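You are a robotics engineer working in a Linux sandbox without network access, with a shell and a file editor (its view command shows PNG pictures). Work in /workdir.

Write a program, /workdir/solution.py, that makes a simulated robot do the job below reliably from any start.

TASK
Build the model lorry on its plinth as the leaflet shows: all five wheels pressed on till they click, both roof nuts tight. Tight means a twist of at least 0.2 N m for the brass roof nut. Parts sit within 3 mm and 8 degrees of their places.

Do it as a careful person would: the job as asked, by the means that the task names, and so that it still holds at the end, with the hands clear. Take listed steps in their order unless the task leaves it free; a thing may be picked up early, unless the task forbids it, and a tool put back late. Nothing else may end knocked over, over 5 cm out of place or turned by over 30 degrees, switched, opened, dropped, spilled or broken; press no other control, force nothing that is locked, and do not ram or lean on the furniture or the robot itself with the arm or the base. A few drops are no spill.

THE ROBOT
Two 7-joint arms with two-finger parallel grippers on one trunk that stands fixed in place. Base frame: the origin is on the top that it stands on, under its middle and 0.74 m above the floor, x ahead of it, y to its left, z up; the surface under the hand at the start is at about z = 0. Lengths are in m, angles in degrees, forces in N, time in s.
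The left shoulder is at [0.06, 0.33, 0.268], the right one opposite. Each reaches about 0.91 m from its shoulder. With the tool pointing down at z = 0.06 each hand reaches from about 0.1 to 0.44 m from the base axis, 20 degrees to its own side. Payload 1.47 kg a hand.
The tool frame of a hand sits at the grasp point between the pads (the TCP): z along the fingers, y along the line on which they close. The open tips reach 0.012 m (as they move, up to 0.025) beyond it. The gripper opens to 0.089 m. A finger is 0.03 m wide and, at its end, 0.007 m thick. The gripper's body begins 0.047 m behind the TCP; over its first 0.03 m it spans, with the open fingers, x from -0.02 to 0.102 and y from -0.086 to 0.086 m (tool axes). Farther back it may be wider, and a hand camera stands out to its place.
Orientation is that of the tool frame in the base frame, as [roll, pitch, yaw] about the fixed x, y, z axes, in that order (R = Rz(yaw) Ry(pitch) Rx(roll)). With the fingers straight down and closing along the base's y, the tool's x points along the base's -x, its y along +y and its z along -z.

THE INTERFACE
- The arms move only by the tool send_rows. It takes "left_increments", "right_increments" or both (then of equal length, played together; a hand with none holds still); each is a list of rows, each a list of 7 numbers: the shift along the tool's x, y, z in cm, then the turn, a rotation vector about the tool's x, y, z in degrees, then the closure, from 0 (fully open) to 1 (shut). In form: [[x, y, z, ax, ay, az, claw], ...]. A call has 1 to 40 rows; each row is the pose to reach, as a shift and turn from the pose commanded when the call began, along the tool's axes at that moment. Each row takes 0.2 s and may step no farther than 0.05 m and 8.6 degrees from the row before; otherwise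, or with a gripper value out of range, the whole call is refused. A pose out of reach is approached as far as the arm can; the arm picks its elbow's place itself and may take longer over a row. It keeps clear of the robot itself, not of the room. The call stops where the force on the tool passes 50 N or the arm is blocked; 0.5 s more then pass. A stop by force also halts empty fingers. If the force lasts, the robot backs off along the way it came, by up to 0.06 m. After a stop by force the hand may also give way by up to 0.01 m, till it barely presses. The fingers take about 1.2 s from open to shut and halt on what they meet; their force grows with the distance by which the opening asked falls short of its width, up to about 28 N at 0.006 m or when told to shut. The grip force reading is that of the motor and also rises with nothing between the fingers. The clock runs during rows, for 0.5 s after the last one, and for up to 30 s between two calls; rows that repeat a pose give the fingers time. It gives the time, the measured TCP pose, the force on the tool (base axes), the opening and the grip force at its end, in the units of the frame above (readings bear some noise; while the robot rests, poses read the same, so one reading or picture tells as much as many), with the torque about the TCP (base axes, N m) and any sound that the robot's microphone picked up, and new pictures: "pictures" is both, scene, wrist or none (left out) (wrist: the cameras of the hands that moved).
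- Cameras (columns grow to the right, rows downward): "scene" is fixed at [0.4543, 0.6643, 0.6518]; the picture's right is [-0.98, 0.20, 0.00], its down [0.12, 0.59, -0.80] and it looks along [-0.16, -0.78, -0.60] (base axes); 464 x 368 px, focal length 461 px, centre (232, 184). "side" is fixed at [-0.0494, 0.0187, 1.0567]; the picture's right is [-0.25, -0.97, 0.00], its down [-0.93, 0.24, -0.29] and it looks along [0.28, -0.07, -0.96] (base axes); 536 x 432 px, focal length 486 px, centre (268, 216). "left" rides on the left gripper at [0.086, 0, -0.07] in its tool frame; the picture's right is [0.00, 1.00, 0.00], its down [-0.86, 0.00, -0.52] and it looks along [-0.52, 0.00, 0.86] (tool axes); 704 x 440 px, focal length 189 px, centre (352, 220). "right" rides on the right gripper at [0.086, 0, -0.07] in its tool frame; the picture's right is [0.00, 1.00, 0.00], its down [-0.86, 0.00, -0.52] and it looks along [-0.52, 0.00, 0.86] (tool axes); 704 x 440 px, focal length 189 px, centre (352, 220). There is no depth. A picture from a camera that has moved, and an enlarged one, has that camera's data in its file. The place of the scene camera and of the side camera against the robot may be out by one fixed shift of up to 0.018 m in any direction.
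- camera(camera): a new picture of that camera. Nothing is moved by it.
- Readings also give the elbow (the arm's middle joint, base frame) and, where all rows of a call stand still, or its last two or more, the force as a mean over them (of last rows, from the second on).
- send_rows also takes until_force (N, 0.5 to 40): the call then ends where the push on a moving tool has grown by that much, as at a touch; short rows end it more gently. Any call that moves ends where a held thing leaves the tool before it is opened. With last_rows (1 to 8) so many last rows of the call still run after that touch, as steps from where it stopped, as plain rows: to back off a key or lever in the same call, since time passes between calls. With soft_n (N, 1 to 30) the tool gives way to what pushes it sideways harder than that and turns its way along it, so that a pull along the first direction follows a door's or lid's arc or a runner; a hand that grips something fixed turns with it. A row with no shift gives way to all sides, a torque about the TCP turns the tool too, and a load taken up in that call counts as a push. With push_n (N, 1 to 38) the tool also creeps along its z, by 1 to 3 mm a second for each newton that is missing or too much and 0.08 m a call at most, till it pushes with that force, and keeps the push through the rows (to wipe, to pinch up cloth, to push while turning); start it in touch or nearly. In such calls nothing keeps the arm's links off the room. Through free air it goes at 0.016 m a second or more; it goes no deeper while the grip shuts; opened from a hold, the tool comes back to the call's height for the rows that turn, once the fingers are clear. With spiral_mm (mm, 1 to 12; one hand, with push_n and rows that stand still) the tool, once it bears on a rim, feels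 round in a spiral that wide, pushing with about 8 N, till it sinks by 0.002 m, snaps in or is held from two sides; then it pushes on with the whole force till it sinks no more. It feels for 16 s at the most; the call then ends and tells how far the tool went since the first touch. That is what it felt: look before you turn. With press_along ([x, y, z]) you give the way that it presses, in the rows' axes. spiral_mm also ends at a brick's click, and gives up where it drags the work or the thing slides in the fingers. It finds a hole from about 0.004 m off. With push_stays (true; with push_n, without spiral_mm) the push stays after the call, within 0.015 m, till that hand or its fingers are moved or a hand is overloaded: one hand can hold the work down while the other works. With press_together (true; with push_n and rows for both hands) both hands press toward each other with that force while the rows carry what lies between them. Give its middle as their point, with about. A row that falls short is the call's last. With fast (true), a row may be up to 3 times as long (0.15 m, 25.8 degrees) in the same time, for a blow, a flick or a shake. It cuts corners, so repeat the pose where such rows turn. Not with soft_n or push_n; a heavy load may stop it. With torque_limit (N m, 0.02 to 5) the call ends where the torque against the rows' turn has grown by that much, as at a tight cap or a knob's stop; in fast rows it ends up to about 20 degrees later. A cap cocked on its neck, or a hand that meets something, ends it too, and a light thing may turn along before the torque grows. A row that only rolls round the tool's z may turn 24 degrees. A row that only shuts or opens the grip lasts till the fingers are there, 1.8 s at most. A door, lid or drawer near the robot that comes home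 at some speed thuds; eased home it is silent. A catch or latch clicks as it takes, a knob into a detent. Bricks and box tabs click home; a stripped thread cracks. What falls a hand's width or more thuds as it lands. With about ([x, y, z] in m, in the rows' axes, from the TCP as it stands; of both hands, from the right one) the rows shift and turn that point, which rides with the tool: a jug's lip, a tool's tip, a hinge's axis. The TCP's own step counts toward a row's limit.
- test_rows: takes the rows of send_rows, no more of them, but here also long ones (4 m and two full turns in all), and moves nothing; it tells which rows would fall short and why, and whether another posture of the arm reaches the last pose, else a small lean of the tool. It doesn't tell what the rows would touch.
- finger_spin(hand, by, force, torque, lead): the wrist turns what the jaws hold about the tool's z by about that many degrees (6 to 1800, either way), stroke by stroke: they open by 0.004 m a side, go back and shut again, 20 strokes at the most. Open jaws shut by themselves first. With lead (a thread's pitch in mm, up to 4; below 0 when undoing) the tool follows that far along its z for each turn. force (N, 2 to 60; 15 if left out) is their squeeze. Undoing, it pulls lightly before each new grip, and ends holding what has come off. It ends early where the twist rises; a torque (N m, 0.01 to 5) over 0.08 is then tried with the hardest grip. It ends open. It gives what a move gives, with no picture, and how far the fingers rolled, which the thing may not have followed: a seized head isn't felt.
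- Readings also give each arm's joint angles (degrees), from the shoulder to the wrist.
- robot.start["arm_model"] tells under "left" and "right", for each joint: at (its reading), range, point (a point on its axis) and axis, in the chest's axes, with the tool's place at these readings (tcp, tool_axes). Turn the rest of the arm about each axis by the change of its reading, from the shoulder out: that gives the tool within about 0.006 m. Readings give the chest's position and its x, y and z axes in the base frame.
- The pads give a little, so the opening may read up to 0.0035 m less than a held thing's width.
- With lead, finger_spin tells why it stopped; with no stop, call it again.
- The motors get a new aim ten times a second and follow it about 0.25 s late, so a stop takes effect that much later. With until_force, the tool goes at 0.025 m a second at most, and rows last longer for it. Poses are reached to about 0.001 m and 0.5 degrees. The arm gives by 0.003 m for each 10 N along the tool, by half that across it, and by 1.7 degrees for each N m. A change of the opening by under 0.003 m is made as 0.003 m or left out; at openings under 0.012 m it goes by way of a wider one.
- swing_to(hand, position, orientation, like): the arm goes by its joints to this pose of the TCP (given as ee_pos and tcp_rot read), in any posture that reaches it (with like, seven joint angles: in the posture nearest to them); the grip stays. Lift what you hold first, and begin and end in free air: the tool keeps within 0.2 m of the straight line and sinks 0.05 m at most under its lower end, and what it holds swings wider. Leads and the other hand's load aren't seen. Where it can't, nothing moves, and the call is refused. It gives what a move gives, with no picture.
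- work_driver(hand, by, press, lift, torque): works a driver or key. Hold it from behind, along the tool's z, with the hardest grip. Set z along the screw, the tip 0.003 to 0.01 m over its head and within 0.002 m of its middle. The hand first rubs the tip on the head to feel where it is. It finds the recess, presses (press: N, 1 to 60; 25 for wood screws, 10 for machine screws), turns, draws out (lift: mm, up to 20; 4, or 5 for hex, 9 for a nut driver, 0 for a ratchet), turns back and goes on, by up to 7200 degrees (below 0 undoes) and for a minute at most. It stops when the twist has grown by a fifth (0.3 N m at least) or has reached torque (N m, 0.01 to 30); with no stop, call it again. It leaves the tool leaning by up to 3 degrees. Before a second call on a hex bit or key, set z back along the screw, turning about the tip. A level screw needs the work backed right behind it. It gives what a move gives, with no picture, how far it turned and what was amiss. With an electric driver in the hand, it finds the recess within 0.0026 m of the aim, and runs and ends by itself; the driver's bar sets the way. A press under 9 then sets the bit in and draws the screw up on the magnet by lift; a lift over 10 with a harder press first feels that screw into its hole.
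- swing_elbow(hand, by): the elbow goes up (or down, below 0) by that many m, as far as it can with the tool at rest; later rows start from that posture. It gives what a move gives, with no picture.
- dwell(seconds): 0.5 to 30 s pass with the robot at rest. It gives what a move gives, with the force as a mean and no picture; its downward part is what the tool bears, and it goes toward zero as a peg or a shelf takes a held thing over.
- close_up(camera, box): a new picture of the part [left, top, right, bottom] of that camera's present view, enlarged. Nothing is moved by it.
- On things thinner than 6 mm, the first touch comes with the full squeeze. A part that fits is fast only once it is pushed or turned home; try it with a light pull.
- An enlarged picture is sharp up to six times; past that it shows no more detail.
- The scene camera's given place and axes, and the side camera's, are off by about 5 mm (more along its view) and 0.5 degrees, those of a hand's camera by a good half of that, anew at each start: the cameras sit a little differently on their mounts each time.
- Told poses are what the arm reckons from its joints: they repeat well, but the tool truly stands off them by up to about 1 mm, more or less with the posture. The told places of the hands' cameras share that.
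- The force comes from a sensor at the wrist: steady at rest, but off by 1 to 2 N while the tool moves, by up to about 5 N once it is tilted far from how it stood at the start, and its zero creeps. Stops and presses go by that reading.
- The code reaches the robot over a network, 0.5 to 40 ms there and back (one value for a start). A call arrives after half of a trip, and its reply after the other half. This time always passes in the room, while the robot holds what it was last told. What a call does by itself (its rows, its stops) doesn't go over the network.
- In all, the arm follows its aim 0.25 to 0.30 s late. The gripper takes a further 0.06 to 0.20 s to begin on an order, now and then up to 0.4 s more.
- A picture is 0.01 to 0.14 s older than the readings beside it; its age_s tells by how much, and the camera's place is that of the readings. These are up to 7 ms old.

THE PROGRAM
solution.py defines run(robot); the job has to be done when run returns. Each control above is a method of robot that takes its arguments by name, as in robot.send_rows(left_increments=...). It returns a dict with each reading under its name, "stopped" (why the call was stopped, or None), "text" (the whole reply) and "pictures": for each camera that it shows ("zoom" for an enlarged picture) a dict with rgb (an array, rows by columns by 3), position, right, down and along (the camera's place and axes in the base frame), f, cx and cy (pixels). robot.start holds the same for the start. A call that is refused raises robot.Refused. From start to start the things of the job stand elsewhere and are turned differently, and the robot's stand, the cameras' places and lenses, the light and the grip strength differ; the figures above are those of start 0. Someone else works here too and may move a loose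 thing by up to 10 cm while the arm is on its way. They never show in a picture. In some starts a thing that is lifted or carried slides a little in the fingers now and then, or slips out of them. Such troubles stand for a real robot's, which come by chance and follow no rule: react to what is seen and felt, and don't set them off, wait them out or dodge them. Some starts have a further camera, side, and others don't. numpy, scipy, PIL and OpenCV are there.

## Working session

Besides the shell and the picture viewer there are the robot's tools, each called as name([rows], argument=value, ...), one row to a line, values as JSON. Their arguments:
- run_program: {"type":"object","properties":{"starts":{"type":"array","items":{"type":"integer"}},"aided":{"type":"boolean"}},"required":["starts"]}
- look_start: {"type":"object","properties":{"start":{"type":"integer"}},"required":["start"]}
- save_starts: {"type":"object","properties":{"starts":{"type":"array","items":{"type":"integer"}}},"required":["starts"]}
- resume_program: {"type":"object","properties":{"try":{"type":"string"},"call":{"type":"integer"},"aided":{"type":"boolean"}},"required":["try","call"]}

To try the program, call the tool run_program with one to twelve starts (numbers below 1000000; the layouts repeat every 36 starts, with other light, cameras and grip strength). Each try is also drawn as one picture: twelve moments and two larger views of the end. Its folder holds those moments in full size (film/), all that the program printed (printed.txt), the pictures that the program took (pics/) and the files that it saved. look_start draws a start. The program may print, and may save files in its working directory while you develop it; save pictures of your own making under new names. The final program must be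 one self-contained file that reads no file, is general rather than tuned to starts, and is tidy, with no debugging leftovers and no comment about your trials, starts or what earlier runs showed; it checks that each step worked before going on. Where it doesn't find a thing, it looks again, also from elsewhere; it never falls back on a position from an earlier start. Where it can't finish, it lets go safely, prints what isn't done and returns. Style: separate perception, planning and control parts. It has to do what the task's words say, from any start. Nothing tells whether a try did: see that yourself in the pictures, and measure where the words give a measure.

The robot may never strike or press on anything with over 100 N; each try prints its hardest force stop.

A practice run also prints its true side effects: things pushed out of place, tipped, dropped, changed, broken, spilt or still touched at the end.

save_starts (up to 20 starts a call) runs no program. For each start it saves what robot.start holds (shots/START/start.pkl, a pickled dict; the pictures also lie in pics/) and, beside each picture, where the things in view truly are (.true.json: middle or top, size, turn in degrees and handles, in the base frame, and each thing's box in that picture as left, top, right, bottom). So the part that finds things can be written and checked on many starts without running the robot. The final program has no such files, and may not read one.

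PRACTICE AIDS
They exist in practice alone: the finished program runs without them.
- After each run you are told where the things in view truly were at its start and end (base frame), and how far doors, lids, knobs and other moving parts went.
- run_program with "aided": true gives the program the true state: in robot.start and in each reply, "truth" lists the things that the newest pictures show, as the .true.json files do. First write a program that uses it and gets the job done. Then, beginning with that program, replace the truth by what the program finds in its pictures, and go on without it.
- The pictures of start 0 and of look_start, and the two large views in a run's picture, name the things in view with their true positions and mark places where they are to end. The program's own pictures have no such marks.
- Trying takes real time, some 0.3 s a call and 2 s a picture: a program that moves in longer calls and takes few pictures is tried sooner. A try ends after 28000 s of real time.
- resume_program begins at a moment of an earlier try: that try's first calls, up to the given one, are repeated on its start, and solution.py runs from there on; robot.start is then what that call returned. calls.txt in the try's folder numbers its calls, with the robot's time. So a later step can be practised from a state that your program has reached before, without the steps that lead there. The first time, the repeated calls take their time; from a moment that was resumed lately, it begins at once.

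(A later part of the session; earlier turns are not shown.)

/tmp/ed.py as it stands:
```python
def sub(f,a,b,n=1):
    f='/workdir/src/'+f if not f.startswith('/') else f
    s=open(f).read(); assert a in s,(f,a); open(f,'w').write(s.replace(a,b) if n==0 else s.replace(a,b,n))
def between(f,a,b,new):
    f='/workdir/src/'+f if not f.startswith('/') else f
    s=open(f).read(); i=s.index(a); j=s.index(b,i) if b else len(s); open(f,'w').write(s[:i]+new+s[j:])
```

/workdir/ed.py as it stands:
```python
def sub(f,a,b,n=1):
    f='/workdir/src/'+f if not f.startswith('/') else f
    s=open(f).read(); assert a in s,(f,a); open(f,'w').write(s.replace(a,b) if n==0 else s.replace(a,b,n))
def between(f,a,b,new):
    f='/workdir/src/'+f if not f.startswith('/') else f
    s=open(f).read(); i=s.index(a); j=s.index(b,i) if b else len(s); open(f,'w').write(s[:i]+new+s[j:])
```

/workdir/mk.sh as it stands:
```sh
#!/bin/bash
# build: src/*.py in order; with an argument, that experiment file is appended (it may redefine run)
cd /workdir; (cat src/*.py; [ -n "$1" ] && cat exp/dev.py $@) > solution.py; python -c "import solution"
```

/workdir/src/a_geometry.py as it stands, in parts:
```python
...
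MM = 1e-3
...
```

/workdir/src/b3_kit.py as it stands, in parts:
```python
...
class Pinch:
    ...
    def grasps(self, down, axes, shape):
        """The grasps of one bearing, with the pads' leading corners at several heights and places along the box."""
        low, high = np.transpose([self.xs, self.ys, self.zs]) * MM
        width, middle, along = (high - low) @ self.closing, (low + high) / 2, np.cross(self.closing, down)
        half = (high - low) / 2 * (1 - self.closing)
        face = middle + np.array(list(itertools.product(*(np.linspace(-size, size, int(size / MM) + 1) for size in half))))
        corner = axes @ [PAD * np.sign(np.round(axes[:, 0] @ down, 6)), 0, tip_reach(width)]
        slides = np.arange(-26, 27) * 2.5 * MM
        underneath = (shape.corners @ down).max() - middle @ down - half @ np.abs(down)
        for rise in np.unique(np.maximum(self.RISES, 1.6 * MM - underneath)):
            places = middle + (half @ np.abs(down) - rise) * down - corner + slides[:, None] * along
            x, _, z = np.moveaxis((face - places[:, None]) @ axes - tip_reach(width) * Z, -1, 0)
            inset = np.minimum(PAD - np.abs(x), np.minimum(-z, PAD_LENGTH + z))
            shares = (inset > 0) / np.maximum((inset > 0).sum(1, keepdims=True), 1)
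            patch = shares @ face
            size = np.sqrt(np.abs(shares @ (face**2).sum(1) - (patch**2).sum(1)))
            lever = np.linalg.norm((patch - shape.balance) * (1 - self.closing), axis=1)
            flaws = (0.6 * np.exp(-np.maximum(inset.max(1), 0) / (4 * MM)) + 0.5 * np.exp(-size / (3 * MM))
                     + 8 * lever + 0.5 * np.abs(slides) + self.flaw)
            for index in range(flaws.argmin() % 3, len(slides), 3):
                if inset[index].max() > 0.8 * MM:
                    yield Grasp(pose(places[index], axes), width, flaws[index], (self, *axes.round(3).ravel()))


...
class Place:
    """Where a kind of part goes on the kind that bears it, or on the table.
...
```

```bash
cd /workdir && export OMP_NUM_THREADS=1 && cat > /tmp/e5.py <<'EOF'
import sys; sys.path.insert(0,'/workdir')
from ed import sub, between
sub('b3_kit.py','''        face = middle + np.array(list(itertools.product(*(np.linspace(-size, size, int(size / MM) + 1) for size in half))))
''','''        face = middle + list(itertools.product(*(np.linspace(-size, size, round(size / MM) + 1) for size in half)))
''')
EOF
python /tmp/e5.py && ./mk.sh && timeout 300 python -m exp.t 11 0 | cut -c1-200; (SEED=1 timeout 500 python -m exp.rests 034_start20 10 11 4 5 6 7 > /tmp/r1.txt 2>&1 & SEED=2 timeout 500 python -m exp.rests 034_start20 10 11 8 9 13 14 > /tmp/r2.txt 2>&1; wait); cat /tmp/r1.txt /tmp/r2.txt
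```

```text
[0.2  0.05 0.  ] 4086
0.97 w 76.2 [ 0. -1.  0.] [-0.  0.  1.] [ 0. -2. 12.] [('r', 0), ('l', 0), ('r', -1), ('l', -1)] goal [] []
0.97 w 76.2 [ 0. -1.  0.] [ 0.  0. -1.] [ 0. -2. 12.] [('r', 0), ('l', 0), ('r', -1), ('l', -1)] goal [] []
1.01 w 76.2 [ 0. -1.  0.] [-0.  0.  1.] [ 0. -2.  5.] [('r', 0), ('l', 0), ('r', -1), ('l', -1)] goal [] []
1.01 w 76.2 [ 0. -1.  0.] [ 0.  0. -1.] [ 0. -2.  5.] [('r', 0), ('l', 0), ('r', -1), ('l', -1)] goal [] []
1.33 w 76.2 [ 0.   -0.97 -0.26] [ 0.    0.26 -0.97] [0. 2. 1.] [('r', 0), ('l', 0), ('r', -1), ('l', -1)] goal [] []
1.34 w 76.2 [ 0.   -0.97  0.26] [-0.    0.26  0.97] [ 0.  2. 24.] [('r', 0), ('l', 0), ('r', 1), ('l', 1), ('l', -1)] goal [] []
1.36 w 76.2 [ 0.   -0.97  0.26] [-0.    0.26  0.97] [ 0.  2. 17.] [('r', 0), ('l', 0), ('r', 1), ('l', 1), ('l', -1)] goal [] []
1.38 w 76.2 [ 0.   -0.97 -0.26] [ 0.    0.26 -0.97] [0. 2. 8.] [('r', 0), ('l', 0), ('r', -1), ('l', -1)] goal [] []
1.65 w 76.2 [ 0.   -0.97  0.26] [ 0.   -0.26 -0.97] [ 0.  2. 24.] [('r', 0), ('l', 0), ('r', 1), ('l', 1), ('l', -1)] goal [] []
1.67 w 76.2 [ 0.   -0.97  0.26] [ 0.   -0.26 -0.97] [ 0.  2. 17.] [('r', 0), ('l', 0), ('r', 1), ('l', 1), ('l', -1)] goal [] []
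1.68 w 76.2 [ 0.   -0.87  0.5 ] [-0.    0.5   0.87] [ 0.  6. 20.] [('r', 0), ('l', 1), ('l', -1)] goal [] []
1.69 w 76.2 [ 0.   -0.87 -0.5 ] [ 0.    0.5  -0.87] [ 0.  6. -0.] [('r', 0), ('l', 0)] goal [] []
1.71 w 76.2 [ 0.   -0.87  0.5 ] [-0.    0.5   0.87] [ 0.  6. 28.] [('r', 0), ('l', 1), ('l', -1)] goal [] []
1.72 w 76.2 [ 0.   -0.87 -0.5 ] [ 0.    0.5  -0.87] [ 0.  6. -8.] [('r', 0), ('l', 0)] goal [] []
1.73 w 76.2 [ 0.   -0.97 -0.26] [ 0.   -0.26  0.97] [ 0.  2. -7.] [('r', 0), ('l', 0), ('r', -1), ('l', -1)] goal [] []
1.92 w 76.2 [ 0.   -0.71  0.71] [-0.    0.71  0.71] [ 0.  9. 23.] [('r', 0), ('l', 1), ('l', -1)] goal [] []
2.07 w 76.2 [ 0.   -0.71  0.71] [-0.    0.71  0.71] [ 0.  9. 16.] [('r', 0), ('l', 1), ('l', -1)] goal [] []
2.23 w 76.2 [ 0.   -0.5   0.87] [-0.    0.87  0.5 ] [ 0. 11. 20.] [('r', 0)] goal [] []
2.26 w 76.2 [ 0.   -0.5   0.87] [-0.    0.87  0.5 ] [ 0. 11. 13.] [('r', 0)] goal [] []
2.39 w 76.2 [0.   0.5  0.87] [ 0.   -0.87  0.5 ] [  0. -12.  15.] [('r', 0)] goal [] []
2.40 w 76.2 [0.   0.5  0.87] [ 0.   -0.87  0.5 ] [  0. -12.  10.] [('r', 0)] goal [] []
2.41 w 76.2 [ 0.   -0.87  0.5 ] [ 0.   -0.5  -0.87] [ 0.  6. 20.] [('r', 0), ('l', 1), ('l', -1)] goal [] []
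2.44 w 76.2 [ 0.   -0.87  0.5 ] [ 0.   -0.5  -0.87] [ 0.  6. 28.] [('r', 0), ('l', 1), ('l', -1)] goal [] []
80 Counter({(76, False, True, np.True_): 56, (76, False, False, np.True_): 24})
tailboard rest [0. 1. 0.] r>table r45>slot(4.7) r 1s
sideboard rest [0. 1. 0.] r30>slot(4.8) r15 2s
clockwork unit rest [0. 0. 1.] l 3s
clockwork unit rest [1. 0. 0.] r>table~1 l 3s
clockwork unit rest [0. 1. 0.] l30>table(3.5) l 1s
clockwork unit rest [ 0.6  0.  -0.8] r52>table r30>table(2.2) l 3s
clockwork unit rest [ 0.   0.6 -0.8] r47>table(3.4) r30>table(2.6) l 3s
radiator rest [0. 0. 1.] l15 2s
radiator rest [1. 0. 0.] l>table r30>table(3.0) l 6s
radiator rest [0. 1. 0.] r60>table(2.5) l 1s
bonnet rest [0. 0. 1.] l 1s
bonnet rest [1. 0. 0.] l30>table(3.1) l 1s
bonnet rest [0. 1. 0.] l30>table(3.3) l 1s
bonnet rest [-0.  0. -1.] r30>table(3.1) r30>table(2.8) l 2s
steering wheel rest [0. 0. 1.] l15 1s
steering wheel rest [1. 0. 0.] r60>table~1 l 1s
steering wheel rest [-0.  0. -1.] r60>table(2.7)~11 l>table~1 l 12s
tailboard rest [0. 1. 0.] r60>slot(3.7) r 1s
sideboard rest [0. 1. 0.] r60>slot(3.9) r 1s
seat rest [0. 0. 1.] r 2s
seat rest [0. 1. 0.] r60>table(2.7) r 1s
seat rest [-0. -1.  0.] r30>table(2.6) r 1s
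seat rest [-1.  0.  0.] r30>table(2.6) r 1s
seat rest [ 0.8  0.  -0.6] r35>table(2.5)~1 r 10s
load bed rest [0. 0. 1.] r 6s
load bed rest [0. 1. 0.] r15>table(2.4)~1 r 20s
load bed rest [-0. -1.  0.] l>table(2.4)~1 l 4s
load bed rest [-0.4  0.  -0.9] r39>table(2.6)~1 r 9s
roof rest [0. 0. 1.] l 0s
roof rest [-0.  0. -1.] r60>table(4.5)~1 r 2s
nut rest [0. 0. 1.] r 0s
nut rest [1. 0. 0.] r30>table(3.1) r 1s
nut rest [-0.  0. -1.] r60>table(2.5)~11 r30>table(3.1) r 5s
```

```bash
cd /workdir
./mk.sh exp/j0.py && cat exp/j0.py | head -20
```

```text
(no output)
```

run_program(starts=[5,6,11,13,22,10], aided=true)

```text
start 5: the program ran to its end; ended at 472 s after 409 calls; force stops 0; side effects: none; picture: runs/035_start5/film.png
truly, at the start (base frame, m): lorry chassis middle [0.332, -0.376, 0.067], turned 89.0 degrees; small clockwork unit middle [0.565, -0.099, 0.019], turned -20.0 degrees; teal bonnet middle [0.425, -0.117, 0.016], turned -91.0 degrees; brass radiator middle [0.431, -0.441, 0.021], turned 118.0 degrees; red cab seat middle [0.493, -0.059, 0.02], turned 43.0 degrees; cream cab roof middle [0.501, -0.416, 0.005], turned -94.0 degrees; wooden load bed middle [0.468, -0.558, 0.025], turned 34.0 degrees; teal sideboard middle [0.222, -0.569, 0.024], turned -97.0 degrees; teal sideboard middle [0.258, -0.573, 0.024], turned -97.0 degrees; cream tailboard middle [0.294, -0.578, 0.024], turned -97.0 degrees; lorry wheel middle [0.278, -0.093, 0.026], turned -94.0 degrees; lorry wheel middle [0.273, -0.169, 0.026], turned -94.0 degrees; lorry wheel middle [0.324, -0.097, 0.026], turned -94.0 degrees; lorry wheel middle [0.319, -0.172, 0.026], turned -94.0 degrees; steering wheel middle [0.21, -0.351, 0.005], turned -30.0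 degrees; brass roof nut middle [0.354, -0.692, 0.007], turned 102.0 degrees
truly, at the end (base frame, m): lorry chassis middle [0.351, -0.376, 0.067], turned 89.0 degrees; small clockwork unit middle [0.565, -0.099, 0.019], turned -20.0 degrees; teal bonnet middle [0.425, -0.117, 0.016], turned -91.0 degrees; brass radiator middle [0.188, 0.126, 0.021], turned 118.0 degrees; red cab seat middle [0.493, -0.059, 0.02], turned 43.0 degrees; cream cab roof middle [0.501, -0.416, 0.005], turned -94.0 degrees; wooden load bed middle [0.468, -0.558, 0.025], turned 34.0 degrees; teal sideboard middle [0.222, -0.569, 0.024], turned -97.0 degrees; teal sideboard middle [0.258, -0.573, 0.024], turned -97.0 degrees; cream tailboard middle [0.294, -0.578, 0.024], turned -97.0 degrees; lorry wheel middle [0.325, -0.233, 0.016], turned 89.0 degrees; lorry wheel middle [0.394, -0.307, 0.045], turned 89.0 degrees; lorry wheel middle [0.308, -0.458, 0.045], turned 89.0 degrees; lorry wheel middle [0.391, -0.46, 0.045], turned -91.0 degrees; steering wheel middle [0.21, -0.351, 0.005], turned -30.0 degrees; brass roof nut middle [0.354, -0.692, 0.007], turned 102.0 degrees
At the wheel: the wheel slipped from the right hand.
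At the wheel: no wheel can be brought to its place.
At the wheel: no wheel can be brought to its place.
At the wheel: no wheel can be brought to its place.
At the wheel: no wheel can be brought to its place.
Not done: wheel, clockwork unit, radiator, bonnet, steering wheel, seat, load bed, tailboard, sideboard, sideboard, roof, nut, nut.

start 6: the program ran to its end; ended at 994 s after 677 calls; force stops 0; side effects: none; picture: runs/035_start6/film.png
truly, at the start (base frame, m): lorry chassis middle [0.242, -0.081, 0.067], turned 175.0 degrees; small clockwork unit middle [0.125, 0.053, 0.019], turned -61.0 degrees; teal bonnet middle [0.17, 0.271, 0.016], turned -164.0 degrees; brass radiator middle [0.251, 0.009, 0.021], turned 90.0 degrees; red cab seat middle [0.457, 0.29, 0.02], turned -107.0 degrees; cream cab roof middle [0.456, 0.001, 0.005], turned 120.0 degrees; wooden load bed middle [0.405, -0.428, 0.025], turned -76.0 degrees; teal sideboard middle [0.218, -0.325, 0.024], turned -80.0 degrees; teal sideboard middle [0.253, -0.318, 0.024], turned -80.0 degrees; cream tailboard middle [0.288, -0.312, 0.024], turned -80.0 degrees; lorry wheel middle [0.364, 0.206, 0.026], turned -125.0 degrees; lorry wheel middle [0.32, 0.144, 0.026], turned -125.0 degrees; lorry wheel middle [0.402, 0.179, 0.026], turned -125.0 degrees; lorry wheel middle [0.358, 0.117, 0.026], turned -125.0 degrees; steering wheel middle [0.465, 0.098, 0.005], turned -60.0 degrees; brass roof nut middle [0.494, -0.339, 0.007], turned 120.0 degrees
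truly, at the end (base frame, m): lorry chassis middle [0.242, -0.082, 0.067], turned 176.0 degrees; small clockwork unit middle [0.325, -0.089, 0.075], turned -4.0 degrees; teal bonnet middle [0.325, -0.089, 0.072], turned 176.0 degrees; brass radiator middle [0.351, -0.091, 0.077], turned 176.0 degrees; red cab seat middle [0.25, -0.083, 0.076], turned 176.0 degrees; cream cab roof middle [0.27, -0.085, 0.119], turned 86.0 degrees; wooden load bed middle [0.179, -0.078, 0.081], turned 176.0 degrees; teal sideboard middle [0.184, -0.102, 0.076], turned -4.0 degrees; teal sideboard middle [0.187, -0.056, 0.076], turned -4.0 degrees; cream tailboard middle [0.135, -0.075, 0.076], turned 86.0 degrees; lorry wheel middle [0.169, -0.119, 0.045], turned -4.0 degrees; lorry wheel middle [0.322, -0.13, 0.045], turned 176.0 degrees; lorry wheel middle [0.175, -0.036, 0.045], turned 176.0 degrees; lorry wheel middle [0.328, -0.047, 0.045], turned -4.0 degrees; steering wheel middle [0.286, -0.086, 0.093], turned -124.0 degrees; brass roof nut middle [0.271, -0.058, 0.13], turned -22.0 degrees
At the bonnet: the bonnet slipped from the right hand.
At the seat: the seat is not where it was.
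At the tailboard: no way for the left arm.
The lorry is built.

start 11: the program ran to its end; ended at 784 s after 623 calls; force stops 0; side effects: none; picture: runs/035_start11/film.png
truly, at the start (base frame, m): lorry chassis middle [0.36, -0.05, 0.067], turned -90.0 degrees; small clockwork unit middle [0.372, 0.277, 0.019], turned -174.0 degrees; teal bonnet middle [0.28, 0.219, 0.016], turned 98.0 degrees; brass radiator middle [0.467, 0.059, 0.021], turned -19.0 degrees; red cab seat middle [0.411, 0.205, 0.02], turned 150.0 degrees; cream cab roof middle [0.675, -0.329, 0.005], turned 8.0 degrees; wooden load bed middle [0.45, -0.408, 0.025], turned -41.0 degrees; teal sideboard middle [0.178, -0.173, 0.024], turned -76.0 degrees; teal sideboard middle [0.213, -0.165, 0.024], turned -76.0 degrees; cream tailboard middle [0.248, -0.156, 0.024], turned -76.0 degrees; lorry wheel middle [0.115, 0.194, 0.026], turned -77.0 degrees; lorry wheel middle [0.132, 0.12, 0.026], turned -77.0 degrees; lorry wheel middle [0.16, 0.205, 0.026], turned -77.0 degrees; lorry wheel middle [0.177, 0.131, 0.026], turned -77.0 degrees; steering wheel middle [0.128, -0.004, 0.005], turned -53.0 degrees; brass roof nut middle [0.566, -0.33, 0.007], turned 43.0 degrees
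truly, at the end (base frame, m): lorry chassis middle [0.36, -0.05, 0.067], turned -90.0 degrees; small clockwork unit middle [0.36, 0.033, 0.075], turned 90.0 degrees; teal bonnet middle [0.36, 0.033, 0.072], turned 90.0 degrees; brass radiator middle [0.36, 0.06, 0.077], turned 90.0 degrees; red cab seat middle [0.411, 0.205, 0.02], turned 150.0 degrees; cream cab roof middle [0.675, -0.329, 0.005], turned 8.0 degrees; wooden load bed middle [0.45, -0.408, 0.025], turned -41.0 degrees; teal sideboard middle [0.178, -0.173, 0.024], turned -76.0 degrees; teal sideboard middle [0.213, -0.165, 0.024], turned -76.0 degrees; cream tailboard middle [0.248, -0.156, 0.024], turned -76.0 degrees; lorry wheel middle [0.402, -0.12, 0.045], turned 90.0 degrees; lorry wheel middle [0.401, 0.033, 0.045], turned -90.0 degrees; lorry wheel middle [0.319, -0.12, 0.045], turned 90.0 degrees; lorry wheel middle [0.318, 0.033, 0.045], turned -90.0 degrees; steering wheel middle [0.128, -0.004, 0.005], turned -53.0 degrees; brass roof nut middle [0.566, -0.33, 0.007], turned 43.0 degrees
At the steering wheel: no steering wheel can be brought to its place.
At the steering wheel: no steering wheel can be brought to its place.
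At the steering wheel: no steering wheel can be brought to its place.
At the steering wheel: no steering wheel can be brought to its place.
Not done: steering wheel, seat, load bed, tailboard, sideboard, sideboard, roof, nut, nut.

start 13: the program ran to its end; ended at 916 s after 624 calls; force stops 0; side effects: none; picture: runs/035_start13/film.png
truly, at the start (base frame, m): lorry chassis middle [0.36, -0.05, 0.067], turned -90.0 degrees; small clockwork unit middle [0.185, 0.314, 0.019], turned 128.0 degrees; teal bonnet middle [0.22, 0.031, 0.016], turned -29.0 degrees; brass radiator middle [0.328, 0.159, 0.021], turned 116.0 degrees; red cab seat middle [0.421, 0.133, 0.02], turned -63.0 degrees; cream cab roof middle [0.553, -0.407, 0.005], turned -69.0 degrees; wooden load bed middle [0.335, -0.273, 0.025], turned -94.0 degrees; teal sideboard middle [0.183, -0.224, 0.024], turned -84.0 degrees; teal sideboard middle [0.218, -0.22, 0.024], turned -84.0 degrees; cream tailboard middle [0.254, -0.216, 0.024], turned -84.0 degrees; lorry wheel middle [0.151, 0.201, 0.026], turned -127.0 degrees; lorry wheel middle [0.106, 0.14, 0.026], turned -127.0 degrees; lorry wheel middle [0.188, 0.173, 0.026], turned -127.0 degrees; lorry wheel middle [0.143, 0.112, 0.026], turned -127.0 degrees; steering wheel middle [0.374, 0.272, 0.005], turned -79.0 degrees; brass roof nut middle [0.563, -0.326, 0.007], turned 137.0 degrees
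truly, at the end (base frame, m): lorry chassis middle [0.36, -0.049, 0.067], turned -90.0 degrees; small clockwork unit middle [0.359, 0.033, 0.075], turned -90.0 degrees; teal bonnet middle [0.36, 0.034, 0.072], turned -90.0 degrees; brass radiator middle [0.359, 0.06, 0.077], turned 91.0 degrees; red cab seat middle [0.36, -0.041, 0.076], turned -90.0 degrees; cream cab roof middle [0.36, -0.022, 0.119], turned 0.0 degrees; wooden load bed middle [0.36, -0.112, 0.081], turned -90.0 degrees; teal sideboard middle [0.384, -0.107, 0.076], turned -90.0 degrees; teal sideboard middle [0.338, -0.107, 0.076], turned -90.0 degrees; cream tailboard middle [0.361, -0.157, 0.076], turned 0.0 degrees; lorry wheel middle [0.402, -0.119, 0.045], turned 90.0 degrees; lorry wheel middle [0.401, 0.034, 0.045], turned -90.0 degrees; lorry wheel middle [0.318, 0.033, 0.045], turned 90.0 degrees; lorry wheel middle [0.319, -0.12, 0.045], turned -90.0 degrees; steering wheel middle [0.36, -0.005, 0.093], turned -4.0 degrees; brass roof nut middle [0.386, -0.022, 0.13], turned 11.0 degrees
The lorry is built.

start 22: the program ran to its end; ended at 939 s after 730 calls; force stops 0; side effects: none; picture: runs/035_start22/film.png
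truly, at the start (base frame, m): lorry chassis middle [0.241, -0.039, 0.067], turned 165.0 degrees; small clockwork unit middle [0.141, 0.109, 0.019], turned -27.0 degrees; teal bonnet middle [0.365, 0.355, 0.016], turned -34.0 degrees; brass radiator middle [0.504, 0.377, 0.021], turned -155.0 degrees; red cab seat middle [0.36, 0.239, 0.02], turned -48.0 degrees; cream cab roof middle [0.332, 0.123, 0.005], turned 125.0 degrees; wooden load bed middle [0.24, -0.372, 0.025], turned -96.0 degrees; teal sideboard middle [0.093, -0.212, 0.024], turned -86.0 degrees; teal sideboard middle [0.129, -0.209, 0.024], turned -86.0 degrees; cream tailboard middle [0.165, -0.206, 0.024], turned -86.0 degrees; lorry wheel middle [0.235, 0.317, 0.026], turned -99.0 degrees; lorry wheel middle [0.224, 0.242, 0.026], turned -99.0 degrees; lorry wheel middle [0.281, 0.31, 0.026], turned -99.0 degrees; lorry wheel middle [0.269, 0.235, 0.026], turned -99.0 degrees; steering wheel middle [0.029, 0.169, 0.005], turned 136.0 degrees; brass roof nut middle [0.56, -0.309, 0.007], turned 77.0 degrees
truly, at the end (base frame, m): lorry chassis middle [0.241, -0.039, 0.067], turned 165.0 degrees; small clockwork unit middle [0.322, -0.061, 0.075], turned -15.0 degrees; teal bonnet middle [0.321, -0.061, 0.072], turned 165.0 degrees; brass radiator middle [0.347, -0.068, 0.077], turned 165.0 degrees; red cab seat middle [0.249, -0.041, 0.076], turned 165.0 degrees; cream cab roof middle [0.332, 0.123, 0.005], turned 125.0 degrees; wooden load bed middle [0.18, -0.023, 0.081], turned 165.0 degrees; teal sideboard middle [0.093, -0.212, 0.024], turned -86.0 degrees; teal sideboard middle [0.192, -0.002, 0.076], turned -14.0 degrees; cream tailboard middle [0.138, -0.012, 0.076], turned -104.0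 degrees; lorry wheel middle [0.163, -0.061, 0.045], turned 165.0 degrees; lorry wheel middle [0.184, 0.019, 0.045], turned -15.0 degrees; lorry wheel middle [0.31, -0.101, 0.045], turned 165.0 degrees; lorry wheel middle [0.332, -0.021, 0.045], turned -15.0 degrees; steering wheel middle [0.284, -0.051, 0.093], turned 105.0 degrees; brass roof nut middle [0.56, -0.309, 0.007], turned 77.0 degrees
h as was asked; the commanded pose now lies on the row's line, as far along as the tool got.
At the bonnet: the left hand did not arrive: stopped in row 2 (left hand): the force on the tool changed by as much as was asked; the commanded pose now lies on the row's line, as far along as the tool got.
At the bonnet: the left hand did not arrive: stopped in row 2 (left hand): the force on the tool changed by as much as was asked; the commanded pose now lies on the row's line, as far along as the tool got.
At the bonnet: the left hand did not arrive: stopped in row 2 (left hand): the force on the tool changed by as much as was asked; the commanded pose now lies on the row's line, as far along as the tool got.
At the steering wheel: no way for the right arm.
At the steering wheel: no way for the right arm.
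At the steering wheel: the right hand cannot get down there.
At the steering wheel: the right hand cannot get down there.
At the steering wheel: the right hand cannot get down there.
At the steering wheel: the right hand cannot get down there.
At the steering wheel: the right hand cannot get down there.
At the load bed: the chassis is not where it was.
At the load bed: the chassis is not where it was.
At the load bed: the chassis is not where it was.
At the sideboard: the chassis is not where it was.
At the sideboard: the chassis is not where it was.
At the sideboard: no way for the right arm.
At the sideboard: no way for the right arm.
At the sideboard: no way for the right arm.
At the sideboard: no way for the right arm.
At the sideboard: no way for the right arm.
At the sideboard: no way for the right arm.
At the sideboard: no way for the right arm.
At the sideboard: no way for the right arm.
At the sideboard: no way for the right arm.
At the sideboard: no way for the right arm.
At the sideboard: no way for the right arm.
At the sideboard: no way for the right arm.
At the sideboard: no way for the right arm.
At the sideboard: no way for the right arm.
At the sideboard: no way for the right arm.
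At the sideboard: no way for the right arm.
At the sideboard: no way for the right arm.
At the sideboard: no way for the right arm.
At the sideboard: no way for the right arm.
At the sideboard: no way for the right arm.
At the sideboard: no way for the right arm.
At the sideboard: no way for the right arm.
At the sideboard: no way for the right arm.
At the sideboard: no way for the right arm.
At the end: no way for the right arm.
Not done: sideboard, roof, nut, nut.

start 10: the program ran to its end; ended at 736 s after 534 calls; force stops 0; side effects: none; picture: runs/035_start10/film.png
truly, at the start (base frame, m): lorry chassis middle [0.359, -0.021, 0.067], turned 90.0 degrees; small clockwork unit middle [0.174, 0.148, 0.019], turned 180.0 degrees; teal bonnet middle [0.372, 0.193, 0.016], turned -85.0 degrees; brass radiator middle [0.285, 0.167, 0.021], turned 35.0 degrees; red cab seat middle [0.362, 0.306, 0.02], turned -58.0 degrees; cream cab roof middle [0.138, 0.019, 0.005], turned -2.0 degrees; wooden load bed middle [0.316, -0.409, 0.025], turned 175.0 degrees; teal sideboard middle [0.205, -0.217, 0.024], turned -87.0 degrees; teal sideboard middle [0.241, -0.215, 0.024], turned -87.0 degrees; cream tailboard middle [0.277, -0.213, 0.024], turned -87.0 degrees; lorry wheel middle [0.215, 0.326, 0.026], turned -86.0 degrees; lorry wheel middle [0.22, 0.25, 0.026], turned -86.0 degrees; lorry wheel middle [0.261, 0.329, 0.026], turned -86.0 degrees; lorry wheel middle [0.266, 0.253, 0.026], turned -86.0 degrees; steering wheel middle [0.136, 0.254, 0.005], turned 173.0 degrees; brass roof nut middle [0.447, -0.17, 0.007], turned -173.0 degrees
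truly, at the end (base frame, m): lorry chassis middle [0.358, -0.021, 0.067], turned 90.0 degrees; small clockwork unit middle [0.358, -0.103, 0.075], turned 90.0 degrees; teal bonnet middle [0.358, -0.104, 0.072], turned -90.0 degrees; brass radiator middle [0.357, -0.13, 0.077], turned -90.0 degrees; red cab seat middle [0.358, -0.029, 0.076], turned 90.0 degrees; cream cab roof middle [0.359, -0.048, 0.119], turned 0.0 degrees; wooden load bed middle [0.359, 0.042, 0.081], turned 90.0 degrees; teal sideboard middle [0.382, 0.036, 0.076], turned -90.0 degrees; teal sideboard middle [0.337, 0.036, 0.076], turned -90.0 degrees; cream tailboard middle [0.359, 0.086, 0.076], turned 0.0 degrees; lorry wheel middle [0.317, 0.05, 0.045], turned 90.0 degrees; lorry wheel middle [0.4, 0.049, 0.045], turned 90.0 degrees; lorry wheel middle [0.316, -0.103, 0.045], turned 90.0 degrees; lorry wheel middle [0.399, -0.104, 0.045], turned -90.0 degrees; steering wheel middle [0.358, -0.065, 0.093], turned 144.0 degrees; brass roof nut middle [0.447, -0.17, 0.007], turned -173.0 degrees
At the nut: no way for the left arm.
At the nut: no way for the left arm.
At the nut: no way for the left arm.
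At the nut: no way for the left arm.
At the nut: no way for the left arm.
At the nut: no way for the left arm.
At the nut: no way for the left arm.
At the nut: no way for the left arm.
At the nut: no way for the left arm.
At the nut: no way for the left arm.
At the nut: no way for the left arm.
At the nut: no way for the left arm.
At the nut: no way for the left arm.
At the nut: no way for the left arm.
At the nut: no way for the left arm.
At the nut: no way for the left arm.
At the nut: no way for the left arm.
At the nut: no way for the left arm.
At the nut: no way for the left arm.
At the nut: no way for the left arm.
At the nut: no way for the left arm.
At the nut: no way for the left arm.
At the nut: no way for the left arm.
At the end: no way for the left arm.
Not done: nut, nut.
```

```bash
cd /workdir && for s in 5 6 11 13 22 10; do tail -1 runs/035_start$s/log.txt 2>/dev/null || tail -1 $(find runs/035_start$s -name log.txt); done; L=$(find runs/035_start10 -name log.txt); grep -n "STEP 14" $L; awk '/STEP 14/{f=1} f' $L | head -40 | cut -c1-330
```

```text
409 END real 1246 cpu 390 fitted 3
677 END real 2010 cpu 122 fitted 16
623 END real 1413 cpu 142 fitted 7
624 END real 1792 cpu 115 fitted 16
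688 END real 1879 cpu 250 fitted 12
534 END real 1364 cpu 138 fitted 14
279:504 STEP 14 nut clock 699.1 real 1271
504 STEP 14 nut clock 699.1 real 1271
504   plan nut [ 192. -125.    6.] to chassis w 24.2 tip [0. 0. 5.] total 0.35 left lean 0 [ 74   2   0 118   0  60  44] cost 0.00 ret 0.00 sweep 0
511     measure nut s 0.52 m 0.000 c 0.94 [ 0.  -2.6 -0.1  0.1 -0.1  0. ] 
514     grip 23.9 (24.2) 27.6
515   put left lean 0 [  49    6    0  112    0   61 -131] cost 0.06 ret 0.00 sweep 300
520     measure nut s 0.51 m 0.000 c 0.98 [ 0.1  0.  -0.3  0.   0.2 -0. ] 
520     measure chassis s 0.64 m 0.000 c 0.52 [ 0.3  0.1 -0.5  0.2  0.1  0. ] err [ 0.7  1.2 -1.2]
523     measure nut s 0.56 m 0.000 c 0.97 [-0.  0.  0. -0. -0. -0.] 
523     measure chassis s 0.63 m 0.002 c 0.63 [-0.2 -0.4  0.3  0.1  0.   0.1] err [ 0.5  0.8 -0.9]
525     out 6.0 aside 0.7 turn 0.2 F [-1.   0.5  0.2] touch
526   pull 4.3 159.39999999999998
527     out 5.8 aside 0.7 turn 0.4 F [-2.4  1.6  3.1] 
528   pull 2.7 159.20000000000002
529   pull 0.9 159.20000000000002
530   pull -0.9 159.20000000000002
531   pull -3.1999999999999997 159.20000000000002
534     measure chassis s 0.59 m 0.000 c 0.69 [-0.2 -0.1  0.3  0.1 -0.  -0.2] err [ 1.3  0.6 -0.6]
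534     measure nut s 0.51 m 0.000 c 0.98 [-0.4  0.3 -0.6  0.4  2.1  0. ] 
534   released out 5.2 aside 0.9 turn 1.8
534   put left lean 0 [  49    6    0  112    0   61 -146] cost 0.01 ret 0.00 sweep 315
534 SETBACK no way for the left arm
534   put left lean 0 [  49    6    0  112    0   61 -116] cost 0.06 ret 0.00 sweep 285
534 SETBACK no way for the left arm
534   put right lean 0 [  41   -6    0  127    0   59 -139] cost 0.21 ret 0.00 sweep 300
534 SETBACK no way for the left arm
534   put right lean 0 [  41   -6    0  127    0   59 -139] cost 0.06 ret 0.00 sweep 300
534 SETBACK no way for the left arm
534   put right lean 0 [  41   -6    0  127    0   59 -139] cost 0.06 ret 0.00 sweep 300
534 SETBACK no way for the left arm
534   put right lean 0 [  41   -6    0  127    0   59 -139] cost 0.06 ret 0.00 sweep 300
534 SETBACK no way for the left arm
534   put right lean 0 [  41   -6    0  127    0   59 -139] cost 0.06 ret 0.00 sweep 300
534 SETBACK no way for the left arm
534   put right lean 0 [  41   -6    0  127    0   59 -139] cost 0.06 ret 0.00 sweep 300
534 SETBACK no way for the left arm
534   put right lean 0 [  41   -6    0  127    0   59 -139] cost 0.06 ret 0.00 sweep 300
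534 SETBACK no way for the left arm
534   put right lean 0 [  41   -6    0  127    0   59 -139] cost 0.06 ret 0.00 sweep 300
534 SETBACK no way for the left arm
534   put right lean 0 [  41   -6    0  127    0   59 -139] cost 0.06 ret 0.00 sweep 300
```

```bash
cd /workdir && L=$(find runs/035_start22 -name log.txt); grep -v "measure\|out .* aside\|grip" $L | cut -c1-260 | awk '/STEP 6/{f=1} f' | head -120
```

```text
307 STEP 6 bonnet clock 421.0 real 745
307   plan bonnet [363. 355.  16.] to chassis w 40.0 tip [ 0.  0. 11.] total 0.89 left lean 0 [ -5 -32   0 149   0  63 -38] cost 0.85 ret 0.00 sweep 0
317 SETBACK the left hand did not arrive: stopped in row 2 (left hand): the force on the tool changed by as much as was asked; the commanded pose now lies on the row's line, as far along as the tool got
317   plan bonnet [364. 355.  16.] to chassis w 40.0 tip [ 0.  0. 11.] total 0.95 left lean 0 [ -5 -32   0 149   0  63 142] cost 0.89 ret 0.00 sweep 0
326 SETBACK the left hand did not arrive: stopped in row 2 (left hand): the force on the tool changed by as much as was asked; the commanded pose now lies on the row's line, as far along as the tool got
326   plan bonnet [366. 355.  15.] to chassis w 40.0 tip [ 0.  0. 11.] total 1.70 left lean 0 [ -5 -32   0 149   0  63 142] cost 1.63 ret 0.00 sweep 0
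334 SETBACK the left hand did not arrive: stopped in row 2 (left hand): the force on the tool changed by as much as was asked; the commanded pose now lies on the row's line, as far along as the tool got
334   plan bonnet [366. 355.  16.] to chassis w 40.0 tip [ 0.  0. 11.] total 1.76 left lean 0 [ -5 -32   0 149   0  63 -38] cost 1.70 ret 0.00 sweep 0
343 SETBACK the left hand did not arrive: stopped in row 2 (left hand): the force on the tool changed by as much as was asked; the commanded pose now lies on the row's line, as far along as the tool got
343   plan bonnet [365. 355.  15.] to chassis w 40.0 tip [ 0.  0. 11.] total 2.01 left lean 0 [ -95  -15   80  122 -163  -62  -58] cost 1.07 ret 0.00 sweep 0
355 SETBACK the left hand did not arrive: stopped in row 2 (left hand): the force on the tool changed by as much as was asked; the commanded pose now lies on the row's line, as far along as the tool got
355   plan bonnet [365. 355.  15.] to chassis w 40.0 tip [ 0.  0. 11.] total 2.08 left lean 0 [ -96  -15   80  122 -163  -62  122] cost 1.14 ret 0.00 sweep 0
364 SETBACK the left hand did not arrive: stopped in row 2 (left hand): the force on the tool changed by as much as was asked; the commanded pose now lies on the row's line, as far along as the tool got
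364   plan bonnet [365. 355.  16.] to chassis w 40.0 tip [ 8.  0. 28.] total 2.41 left lean 30 [-61 -44  40 154  63  62 -92] cost 1.76 ret 0.06 sweep 0
379   put left lean 30 [  48   22    0   91   16   93 -150] cost 0.38 ret 0.00 sweep 0
393 STEP 7 steering wheel clock 540.7 real 927
393   plan steering wheel [ 28. 166.   5.] to chassis w 26.0 tip [ 0. -8.  3.] total 1.59 right lean 0 [ 93   5   0 114   0  61 153] cost 0.75 ret 0.00 sweep 0
398    REFUSED swing_to [ 93.   5.   0. 114.   0.  61. 153.] it found no way there; nothing moved
399    REFUSED swing_to [ 93.   5.   0. 114.   0.  61. 153.] it found no way there; nothing moved
400    REFUSED swing_to [ 93.   5.   0. 114.   0.  61. 153.] it found no way there; nothing moved
401    REFUSED swing_to [ 93.   5.   0. 114.   0.  61. 153.] it found no way there; nothing moved
402    REFUSED swing_to [ 93.   5.   0. 114.   0.  61. 153.] it found no way there; nothing moved
403    REFUSED swing_to [ 93.   5.   0. 114.   0.  61. 153.] it found no way there; nothing moved
403 SETBACK no way for the right arm
403   plan steering wheel [ 28. 166.   5.] to chassis w 26.0 tip [ 0. -8.  3.] total 1.53 right lean 0 [  94    5    0  114    0   61 -131] cost 0.83 ret 0.00 sweep 0
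403 SETBACK no way for the right arm
403   plan steering wheel [ 28. 166.   5.] to chassis w 26.0 tip [ 0. -8.  3.] total 1.58 right lean 0 [ 94  -5   0 126   0  59 109] cost 0.88 ret 0.06 sweep 0
405    ? right hand would fall short: row 4, 5, 6, 7 (row 4: the arm would meet the other arm; short by 0.021 m and 0.0 degrees; no clear posture reaches the last pose from here; it does with the tool turned by [14.0, -4.0, 0.0] degrees about the base axes)
405 SETBACK the right hand cannot get down there
405   plan steering wheel [ 28. 166.   5.] to chassis w 26.0 tip [0. 0. 3.] total 1.73 right lean 0 [ 96  -5   0 125   0  59  81] cost 0.91 ret 0.06 sweep 0
407    ? right hand would fall short: row 5, 6, 7 (row 5: the arm would meet the other arm; short by 0.016 m and 0.0 degrees; no clear posture reaches the last pose from here; it does with the tool turned by [14.0, 4.0, 0.0] degrees about the base axes)
407 SETBACK the right hand cannot get down there
407   plan steering wheel [ 28. 166.   5.] to chassis w 26.0 tip [ 0. -8.  3.] total 1.66 right lean 0 [ 97  -4   0 124   0  59 -68] cost 0.97 ret 0.06 sweep 0
410    ? right hand would fall short: row 5, 6, 7 (row 5: the arm would meet the other arm; short by 0.017 m and 0.0 degrees; no clear posture reaches the last pose from here; it does with the tool turned by [4.0, 14.0, 0.0] degrees about the base axes)
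410 SETBACK the right hand cannot get down there
410   plan steering wheel [ 28. 166.   5.] to chassis w 26.0 tip [0. 0. 3.] total 1.70 right lean 0 [ 96  -5   0 125   0  59 -39] cost 0.91 ret 0.06 sweep 0
412    ? right hand would fall short: row 5, 6, 7 (row 5: the arm would meet the other arm; short by 0.016 m and 0.0 degrees; no clear posture reaches the last pose from here; it does with the tool turned by [11.0, 11.0, 0.0] degrees about the base axes)
412 SETBACK the right hand cannot get down there
412   plan steering wheel [ 28. 166.   5.] to chassis w 26.0 tip [0. 0. 3.] total 1.70 right lean 0 [ 96  -5   0 125   0  59 -99] cost 0.92 ret 0.06 sweep 0
415    ? right hand would fall short: row 5, 6, 7 (row 5: the arm would meet the other arm; short by 0.016 m and 0.0 degrees; no clear posture reaches the last pose from here; it does with the tool turned by [8.0, 13.0, 0.0] degrees about the base axes)
415 SETBACK the right hand cannot get down there
415   plan steering wheel [ 28. 166.   5.] to chassis w 26.0 tip [ 0. -9.  6.] total 2.15 right lean 15 [ 52 -17  40 137  25  45 -45] cost 1.14 ret 0.06 sweep 0
426   put right lean 15 [  2 -37  40 148  41  60 -73] cost 0.55 ret 0.00 sweep 0
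439   put left lean 0 [  60   -4    0  125    0   59 -135] cost 0.15 ret 0.00 sweep 0
452   pressed 0 6.2
453    ! send_rows stopped in row 13 (left hand): the force on the tool changed by as much as was asked; the commanded pose now l snap
453   pressed 1 7.5
454 STEP 8 seat clock 624.4 real 1067
454   plan seat [359. 236.  20.] to chassis w 38.0 tip [ 8.  0. 11.] total 0.47 left lean 0 [ 18 -29   0 147   0  62 150] cost 0.26 ret 0.00 sweep 0
465   put left lean 0 [ 64 -10   0 131   0  59  49] cost 0.03 ret 0.00 sweep 0
478 STEP 9 load bed clock 656.6 real 1129
478   plan load bed [ 240. -377.   25.] to chassis w 56.9 tip [-21.   0.   8.] total 1.35 left lean 15 [ 69  46   0  57   8  64 -30] cost 0.76 ret 0.06 sweep 0
489   put left lean 15 [  62   -7    0  126   12   71 -138] cost 0.19 ret 0.00 sweep 0
494 SETBACK the chassis is not where it was
499   identify 0.68 chassis [241. -39.  56.] [0. 0. 1.] |
499   put left lean 15 [  62   -7    0  126   11   71 -138] cost 0.95 ret 0.00 sweep 0
505 SETBACK the chassis is not where it was
510   identify 0.67 chassis [241. -39.  56.] [0. 0. 1.] |
510   put left lean 15 [  62   -7    0  126   11   71 -138] cost 1.75 ret 0.00 sweep 0
516 SETBACK the chassis is not where it was
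521   identify 0.67 chassis [241. -40.  56.] [0. 0. 1.] |
521   put left lean 15 [ 73  31   0  80 -16  66  79] cost 0.42 ret 0.00 sweep 0
533   plan load bed [ 325. -262.   25.] to chassis w 56.9 tip [-29.   0.   8.] total 0.74 left lean 15 [  63   44    0   57   13   87 -119] cost 0.22 ret 0.00 sweep 0
544   put left lean 15 [ 74 -20   0 143 -17  51  69] cost 0.22 ret 0.00 sweep 0
561 STEP 10 tailboard clock 776.2 real 1415
561   plan tailboard [ 165. -207.   24.] to load bed w 50.8 tip [0. 0. 8.] total 1.67 left lean 0 [ 74   9   0 109   0  62  78] cost 1.02 ret 0.06 sweep 0
572   put left lean 0 [ 77 -22   0 142   0  60  62] cost 0.01 ret 0.00 sweep 0
589 STEP 11 sideboard clock 806.3 real 1473
589   plan sideboard [ 128. -209.   24.] to load bed w 1.5 tip [ 5.  0. 15.] total 3.61 right lean 30 [ 28 -37  40 146   5  90 -39] cost 2.19 ret 0.06 sweep 0
603   put right lean 30 [ 51 -12   0 135  28  73  53] cost 1.12 ret 0.00 sweep 0
611 SETBACK the chassis is not where it was
614    REFUSED swing_to [ 64. -13.   0. 112.   0.  81. -90.] it found no way there; nothing moved
615    REFUSED swing_to [ 64. -13.   0. 112.   0.  81. -90.] it found no way there; nothing moved
616    REFUSED swing_to [ 64. -13.   0. 112.   0.  81. -90.] it found no way there; nothing moved
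617    REFUSED swing_to [ 64. -13.   0. 112.   0.  81. -90.] it found no way there; nothing moved
618    REFUSED swing_to [ 64. -13.   0. 112.   0.  81. -90.] it found no way there; nothing moved
619    REFUSED swing_to [ 64. -13.   0. 112.   0.  81. -90.] it found no way there; nothing moved
620    REFUSED swing_to [ 64. -13.   0. 112.   0.  81.   0.] it found no way there; nothing moved
621    REFUSED swing_to [ 64. -13.   0. 112.   0.  81.   0.] it found no way there; nothing moved
622    REFUSED swing_to [ 64. -13.   0. 112.   0.  81.   0.] it found no way there; nothing moved
623    REFUSED swing_to [ 64. -13.   0. 112.   0.  81.   0.] it found no way there; nothing moved
624    REFUSED swing_to [ 64. -13.   0. 112.   0.  81.   0.] it found no way there; nothing moved
625    REFUSED swing_to [ 64. -13.   0. 112.   0.  81.   0.] it found no way there; nothing moved
628    REFUSED swing_to [ 64. -13.   0. 112.   0.  81.  90.] it found no way there; nothing moved
629    REFUSED swing_to [ 64. -13.   0. 112.   0.  81.  90.] it found no way there; nothing moved
630    REFUSED swing_to [ 64. -13.   0. 112.   0.  81.  90.] it found no way there; nothing moved
631    REFUSED swing_to [ 64. -13.   0. 112.   0.  81.  90.] it found no way there; nothing moved
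632    REFUSED swing_to [ 64. -13.   0. 112.   0.  81.  90.] it found no way there; nothing moved
633    REFUSED swing_to [ 64. -13.   0. 112.   0.  81.  90.] it found no way there; nothing moved
638   put right lean 30 [ 51 -12   0 135  28  73  53] cost 1.90 ret 0.00 sweep 0
646 SETBACK the chassis is not where it was
649    REFUSED swing_to [ 64. -13.   0. 112.   0.  81.  90.] it found no way there; nothing moved
650    REFUSED swing_to [ 64. -13.   0. 112.   0.  81.  90.] it found no way there; nothing moved
651    REFUSED swing_to [ 64. -13.   0. 112.   0.  81.  90.] it found no way there; nothing moved
652    REFUSED swing_to [ 64. -13.   0. 112.   0.  81.  90.] it found no way there; nothing moved
653    REFUSED swing_to [ 64. -13.   0. 112.   0.  81.  90.] it found no way there; nothing moved
654    REFUSED swing_to [ 64. -13.   0. 112.   0.  81.  90.] it found no way there; nothing moved
657    REFUSED swing_to [ 64. -13.   0. 112.   0.  81.   0.] it found no way there; nothing moved
658    REFUSED swing_to [ 64. -13.   0. 112.   0.  81.   0.] it found no way there; nothing moved
659    REFUSED swing_to [ 64. -13.   0. 112.   0.  81.   0.] it found no way there; nothing moved
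660    REFUSED swing_to [ 64. -13.   0. 112.   0.  81.   0.] it found no way there; nothing moved
661    REFUSED swing_to [ 64. -13.   0. 112.   0.  81.   0.] it found no way there; nothing moved
662    REFUSED swing_to [ 64. -13.   0. 112.   0.  81.   0.] it found no way there; nothing moved
664    REFUSED swing_to [ 64. -13.   0. 112.   0.  81. -90.] it found no way there; nothing moved
665    REFUSED swing_to [ 64. -13.   0. 112.   0.  81. -90.] it found no way there; nothing moved
666    REFUSED swing_to [ 64. -13.   0. 112.   0.  81. -90.] it found no way there; nothing moved
667    REFUSED swing_to [ 64. -13.   0. 112.   0.  81. -90.] it found no way there; nothing moved
668    REFUSED swing_to [ 64. -13.   0. 112.   0.  81. -90.] it found no way there; nothing moved
669    REFUSED swing_to [ 64. -13.   0. 112.   0.  81. -90.] it found no way there; nothing moved
674   put right lean 30 [ 87 -19   0 142 -32  67 -63] cost 1.98 ret 0.00 sweep 0
687 STEP 12 sideboard clock 932.3 real 1752
687   plan sideboard [  93. -212.   24.] to board rack w 76.2 tip [  0. -10.  17.] total 8.86 left lean 60 [  60   22    0  104   51   90 -134] cost 1.95 ret 0.06 sweep 0
688 SETBACK no way for the right arm
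688   plan sideboard [  93. -212.   24.] to board rack w 76.2 tip [  0. -10.  17.] total 8.86 left lean 60 [  60   22    0  104   51   90 -134] cost 1.95 ret 0.06 sweep 0
688 SETBACK no way for the right arm
688   plan sideboard [  93. -212.   24.] to board rack w 76.2 tip [  0. -10.  17.] total 8.86 left lean 60 [  60   22    0  104   51   90 -134] cost 1.95 ret 0.06 sweep 0
688 SETBACK no way for the right arm
688   plan sideboard [  93. -212.   24.] to board rack w 76.2 tip [  0. -10.  17.] total 8.86 left lean 60 [  60   22    0  104   51   90 -134] cost 1.95 ret 0.06 sweep 0
688 SETBACK no way for the right arm
688   plan sideboard [  93. -212.   24.] to board rack w 76.2 tip [  0. -10.  17.] total 8.86 left lean 60 [  60   22    0  104   51   90 -134] cost 1.95 ret 0.06 sweep 0
```

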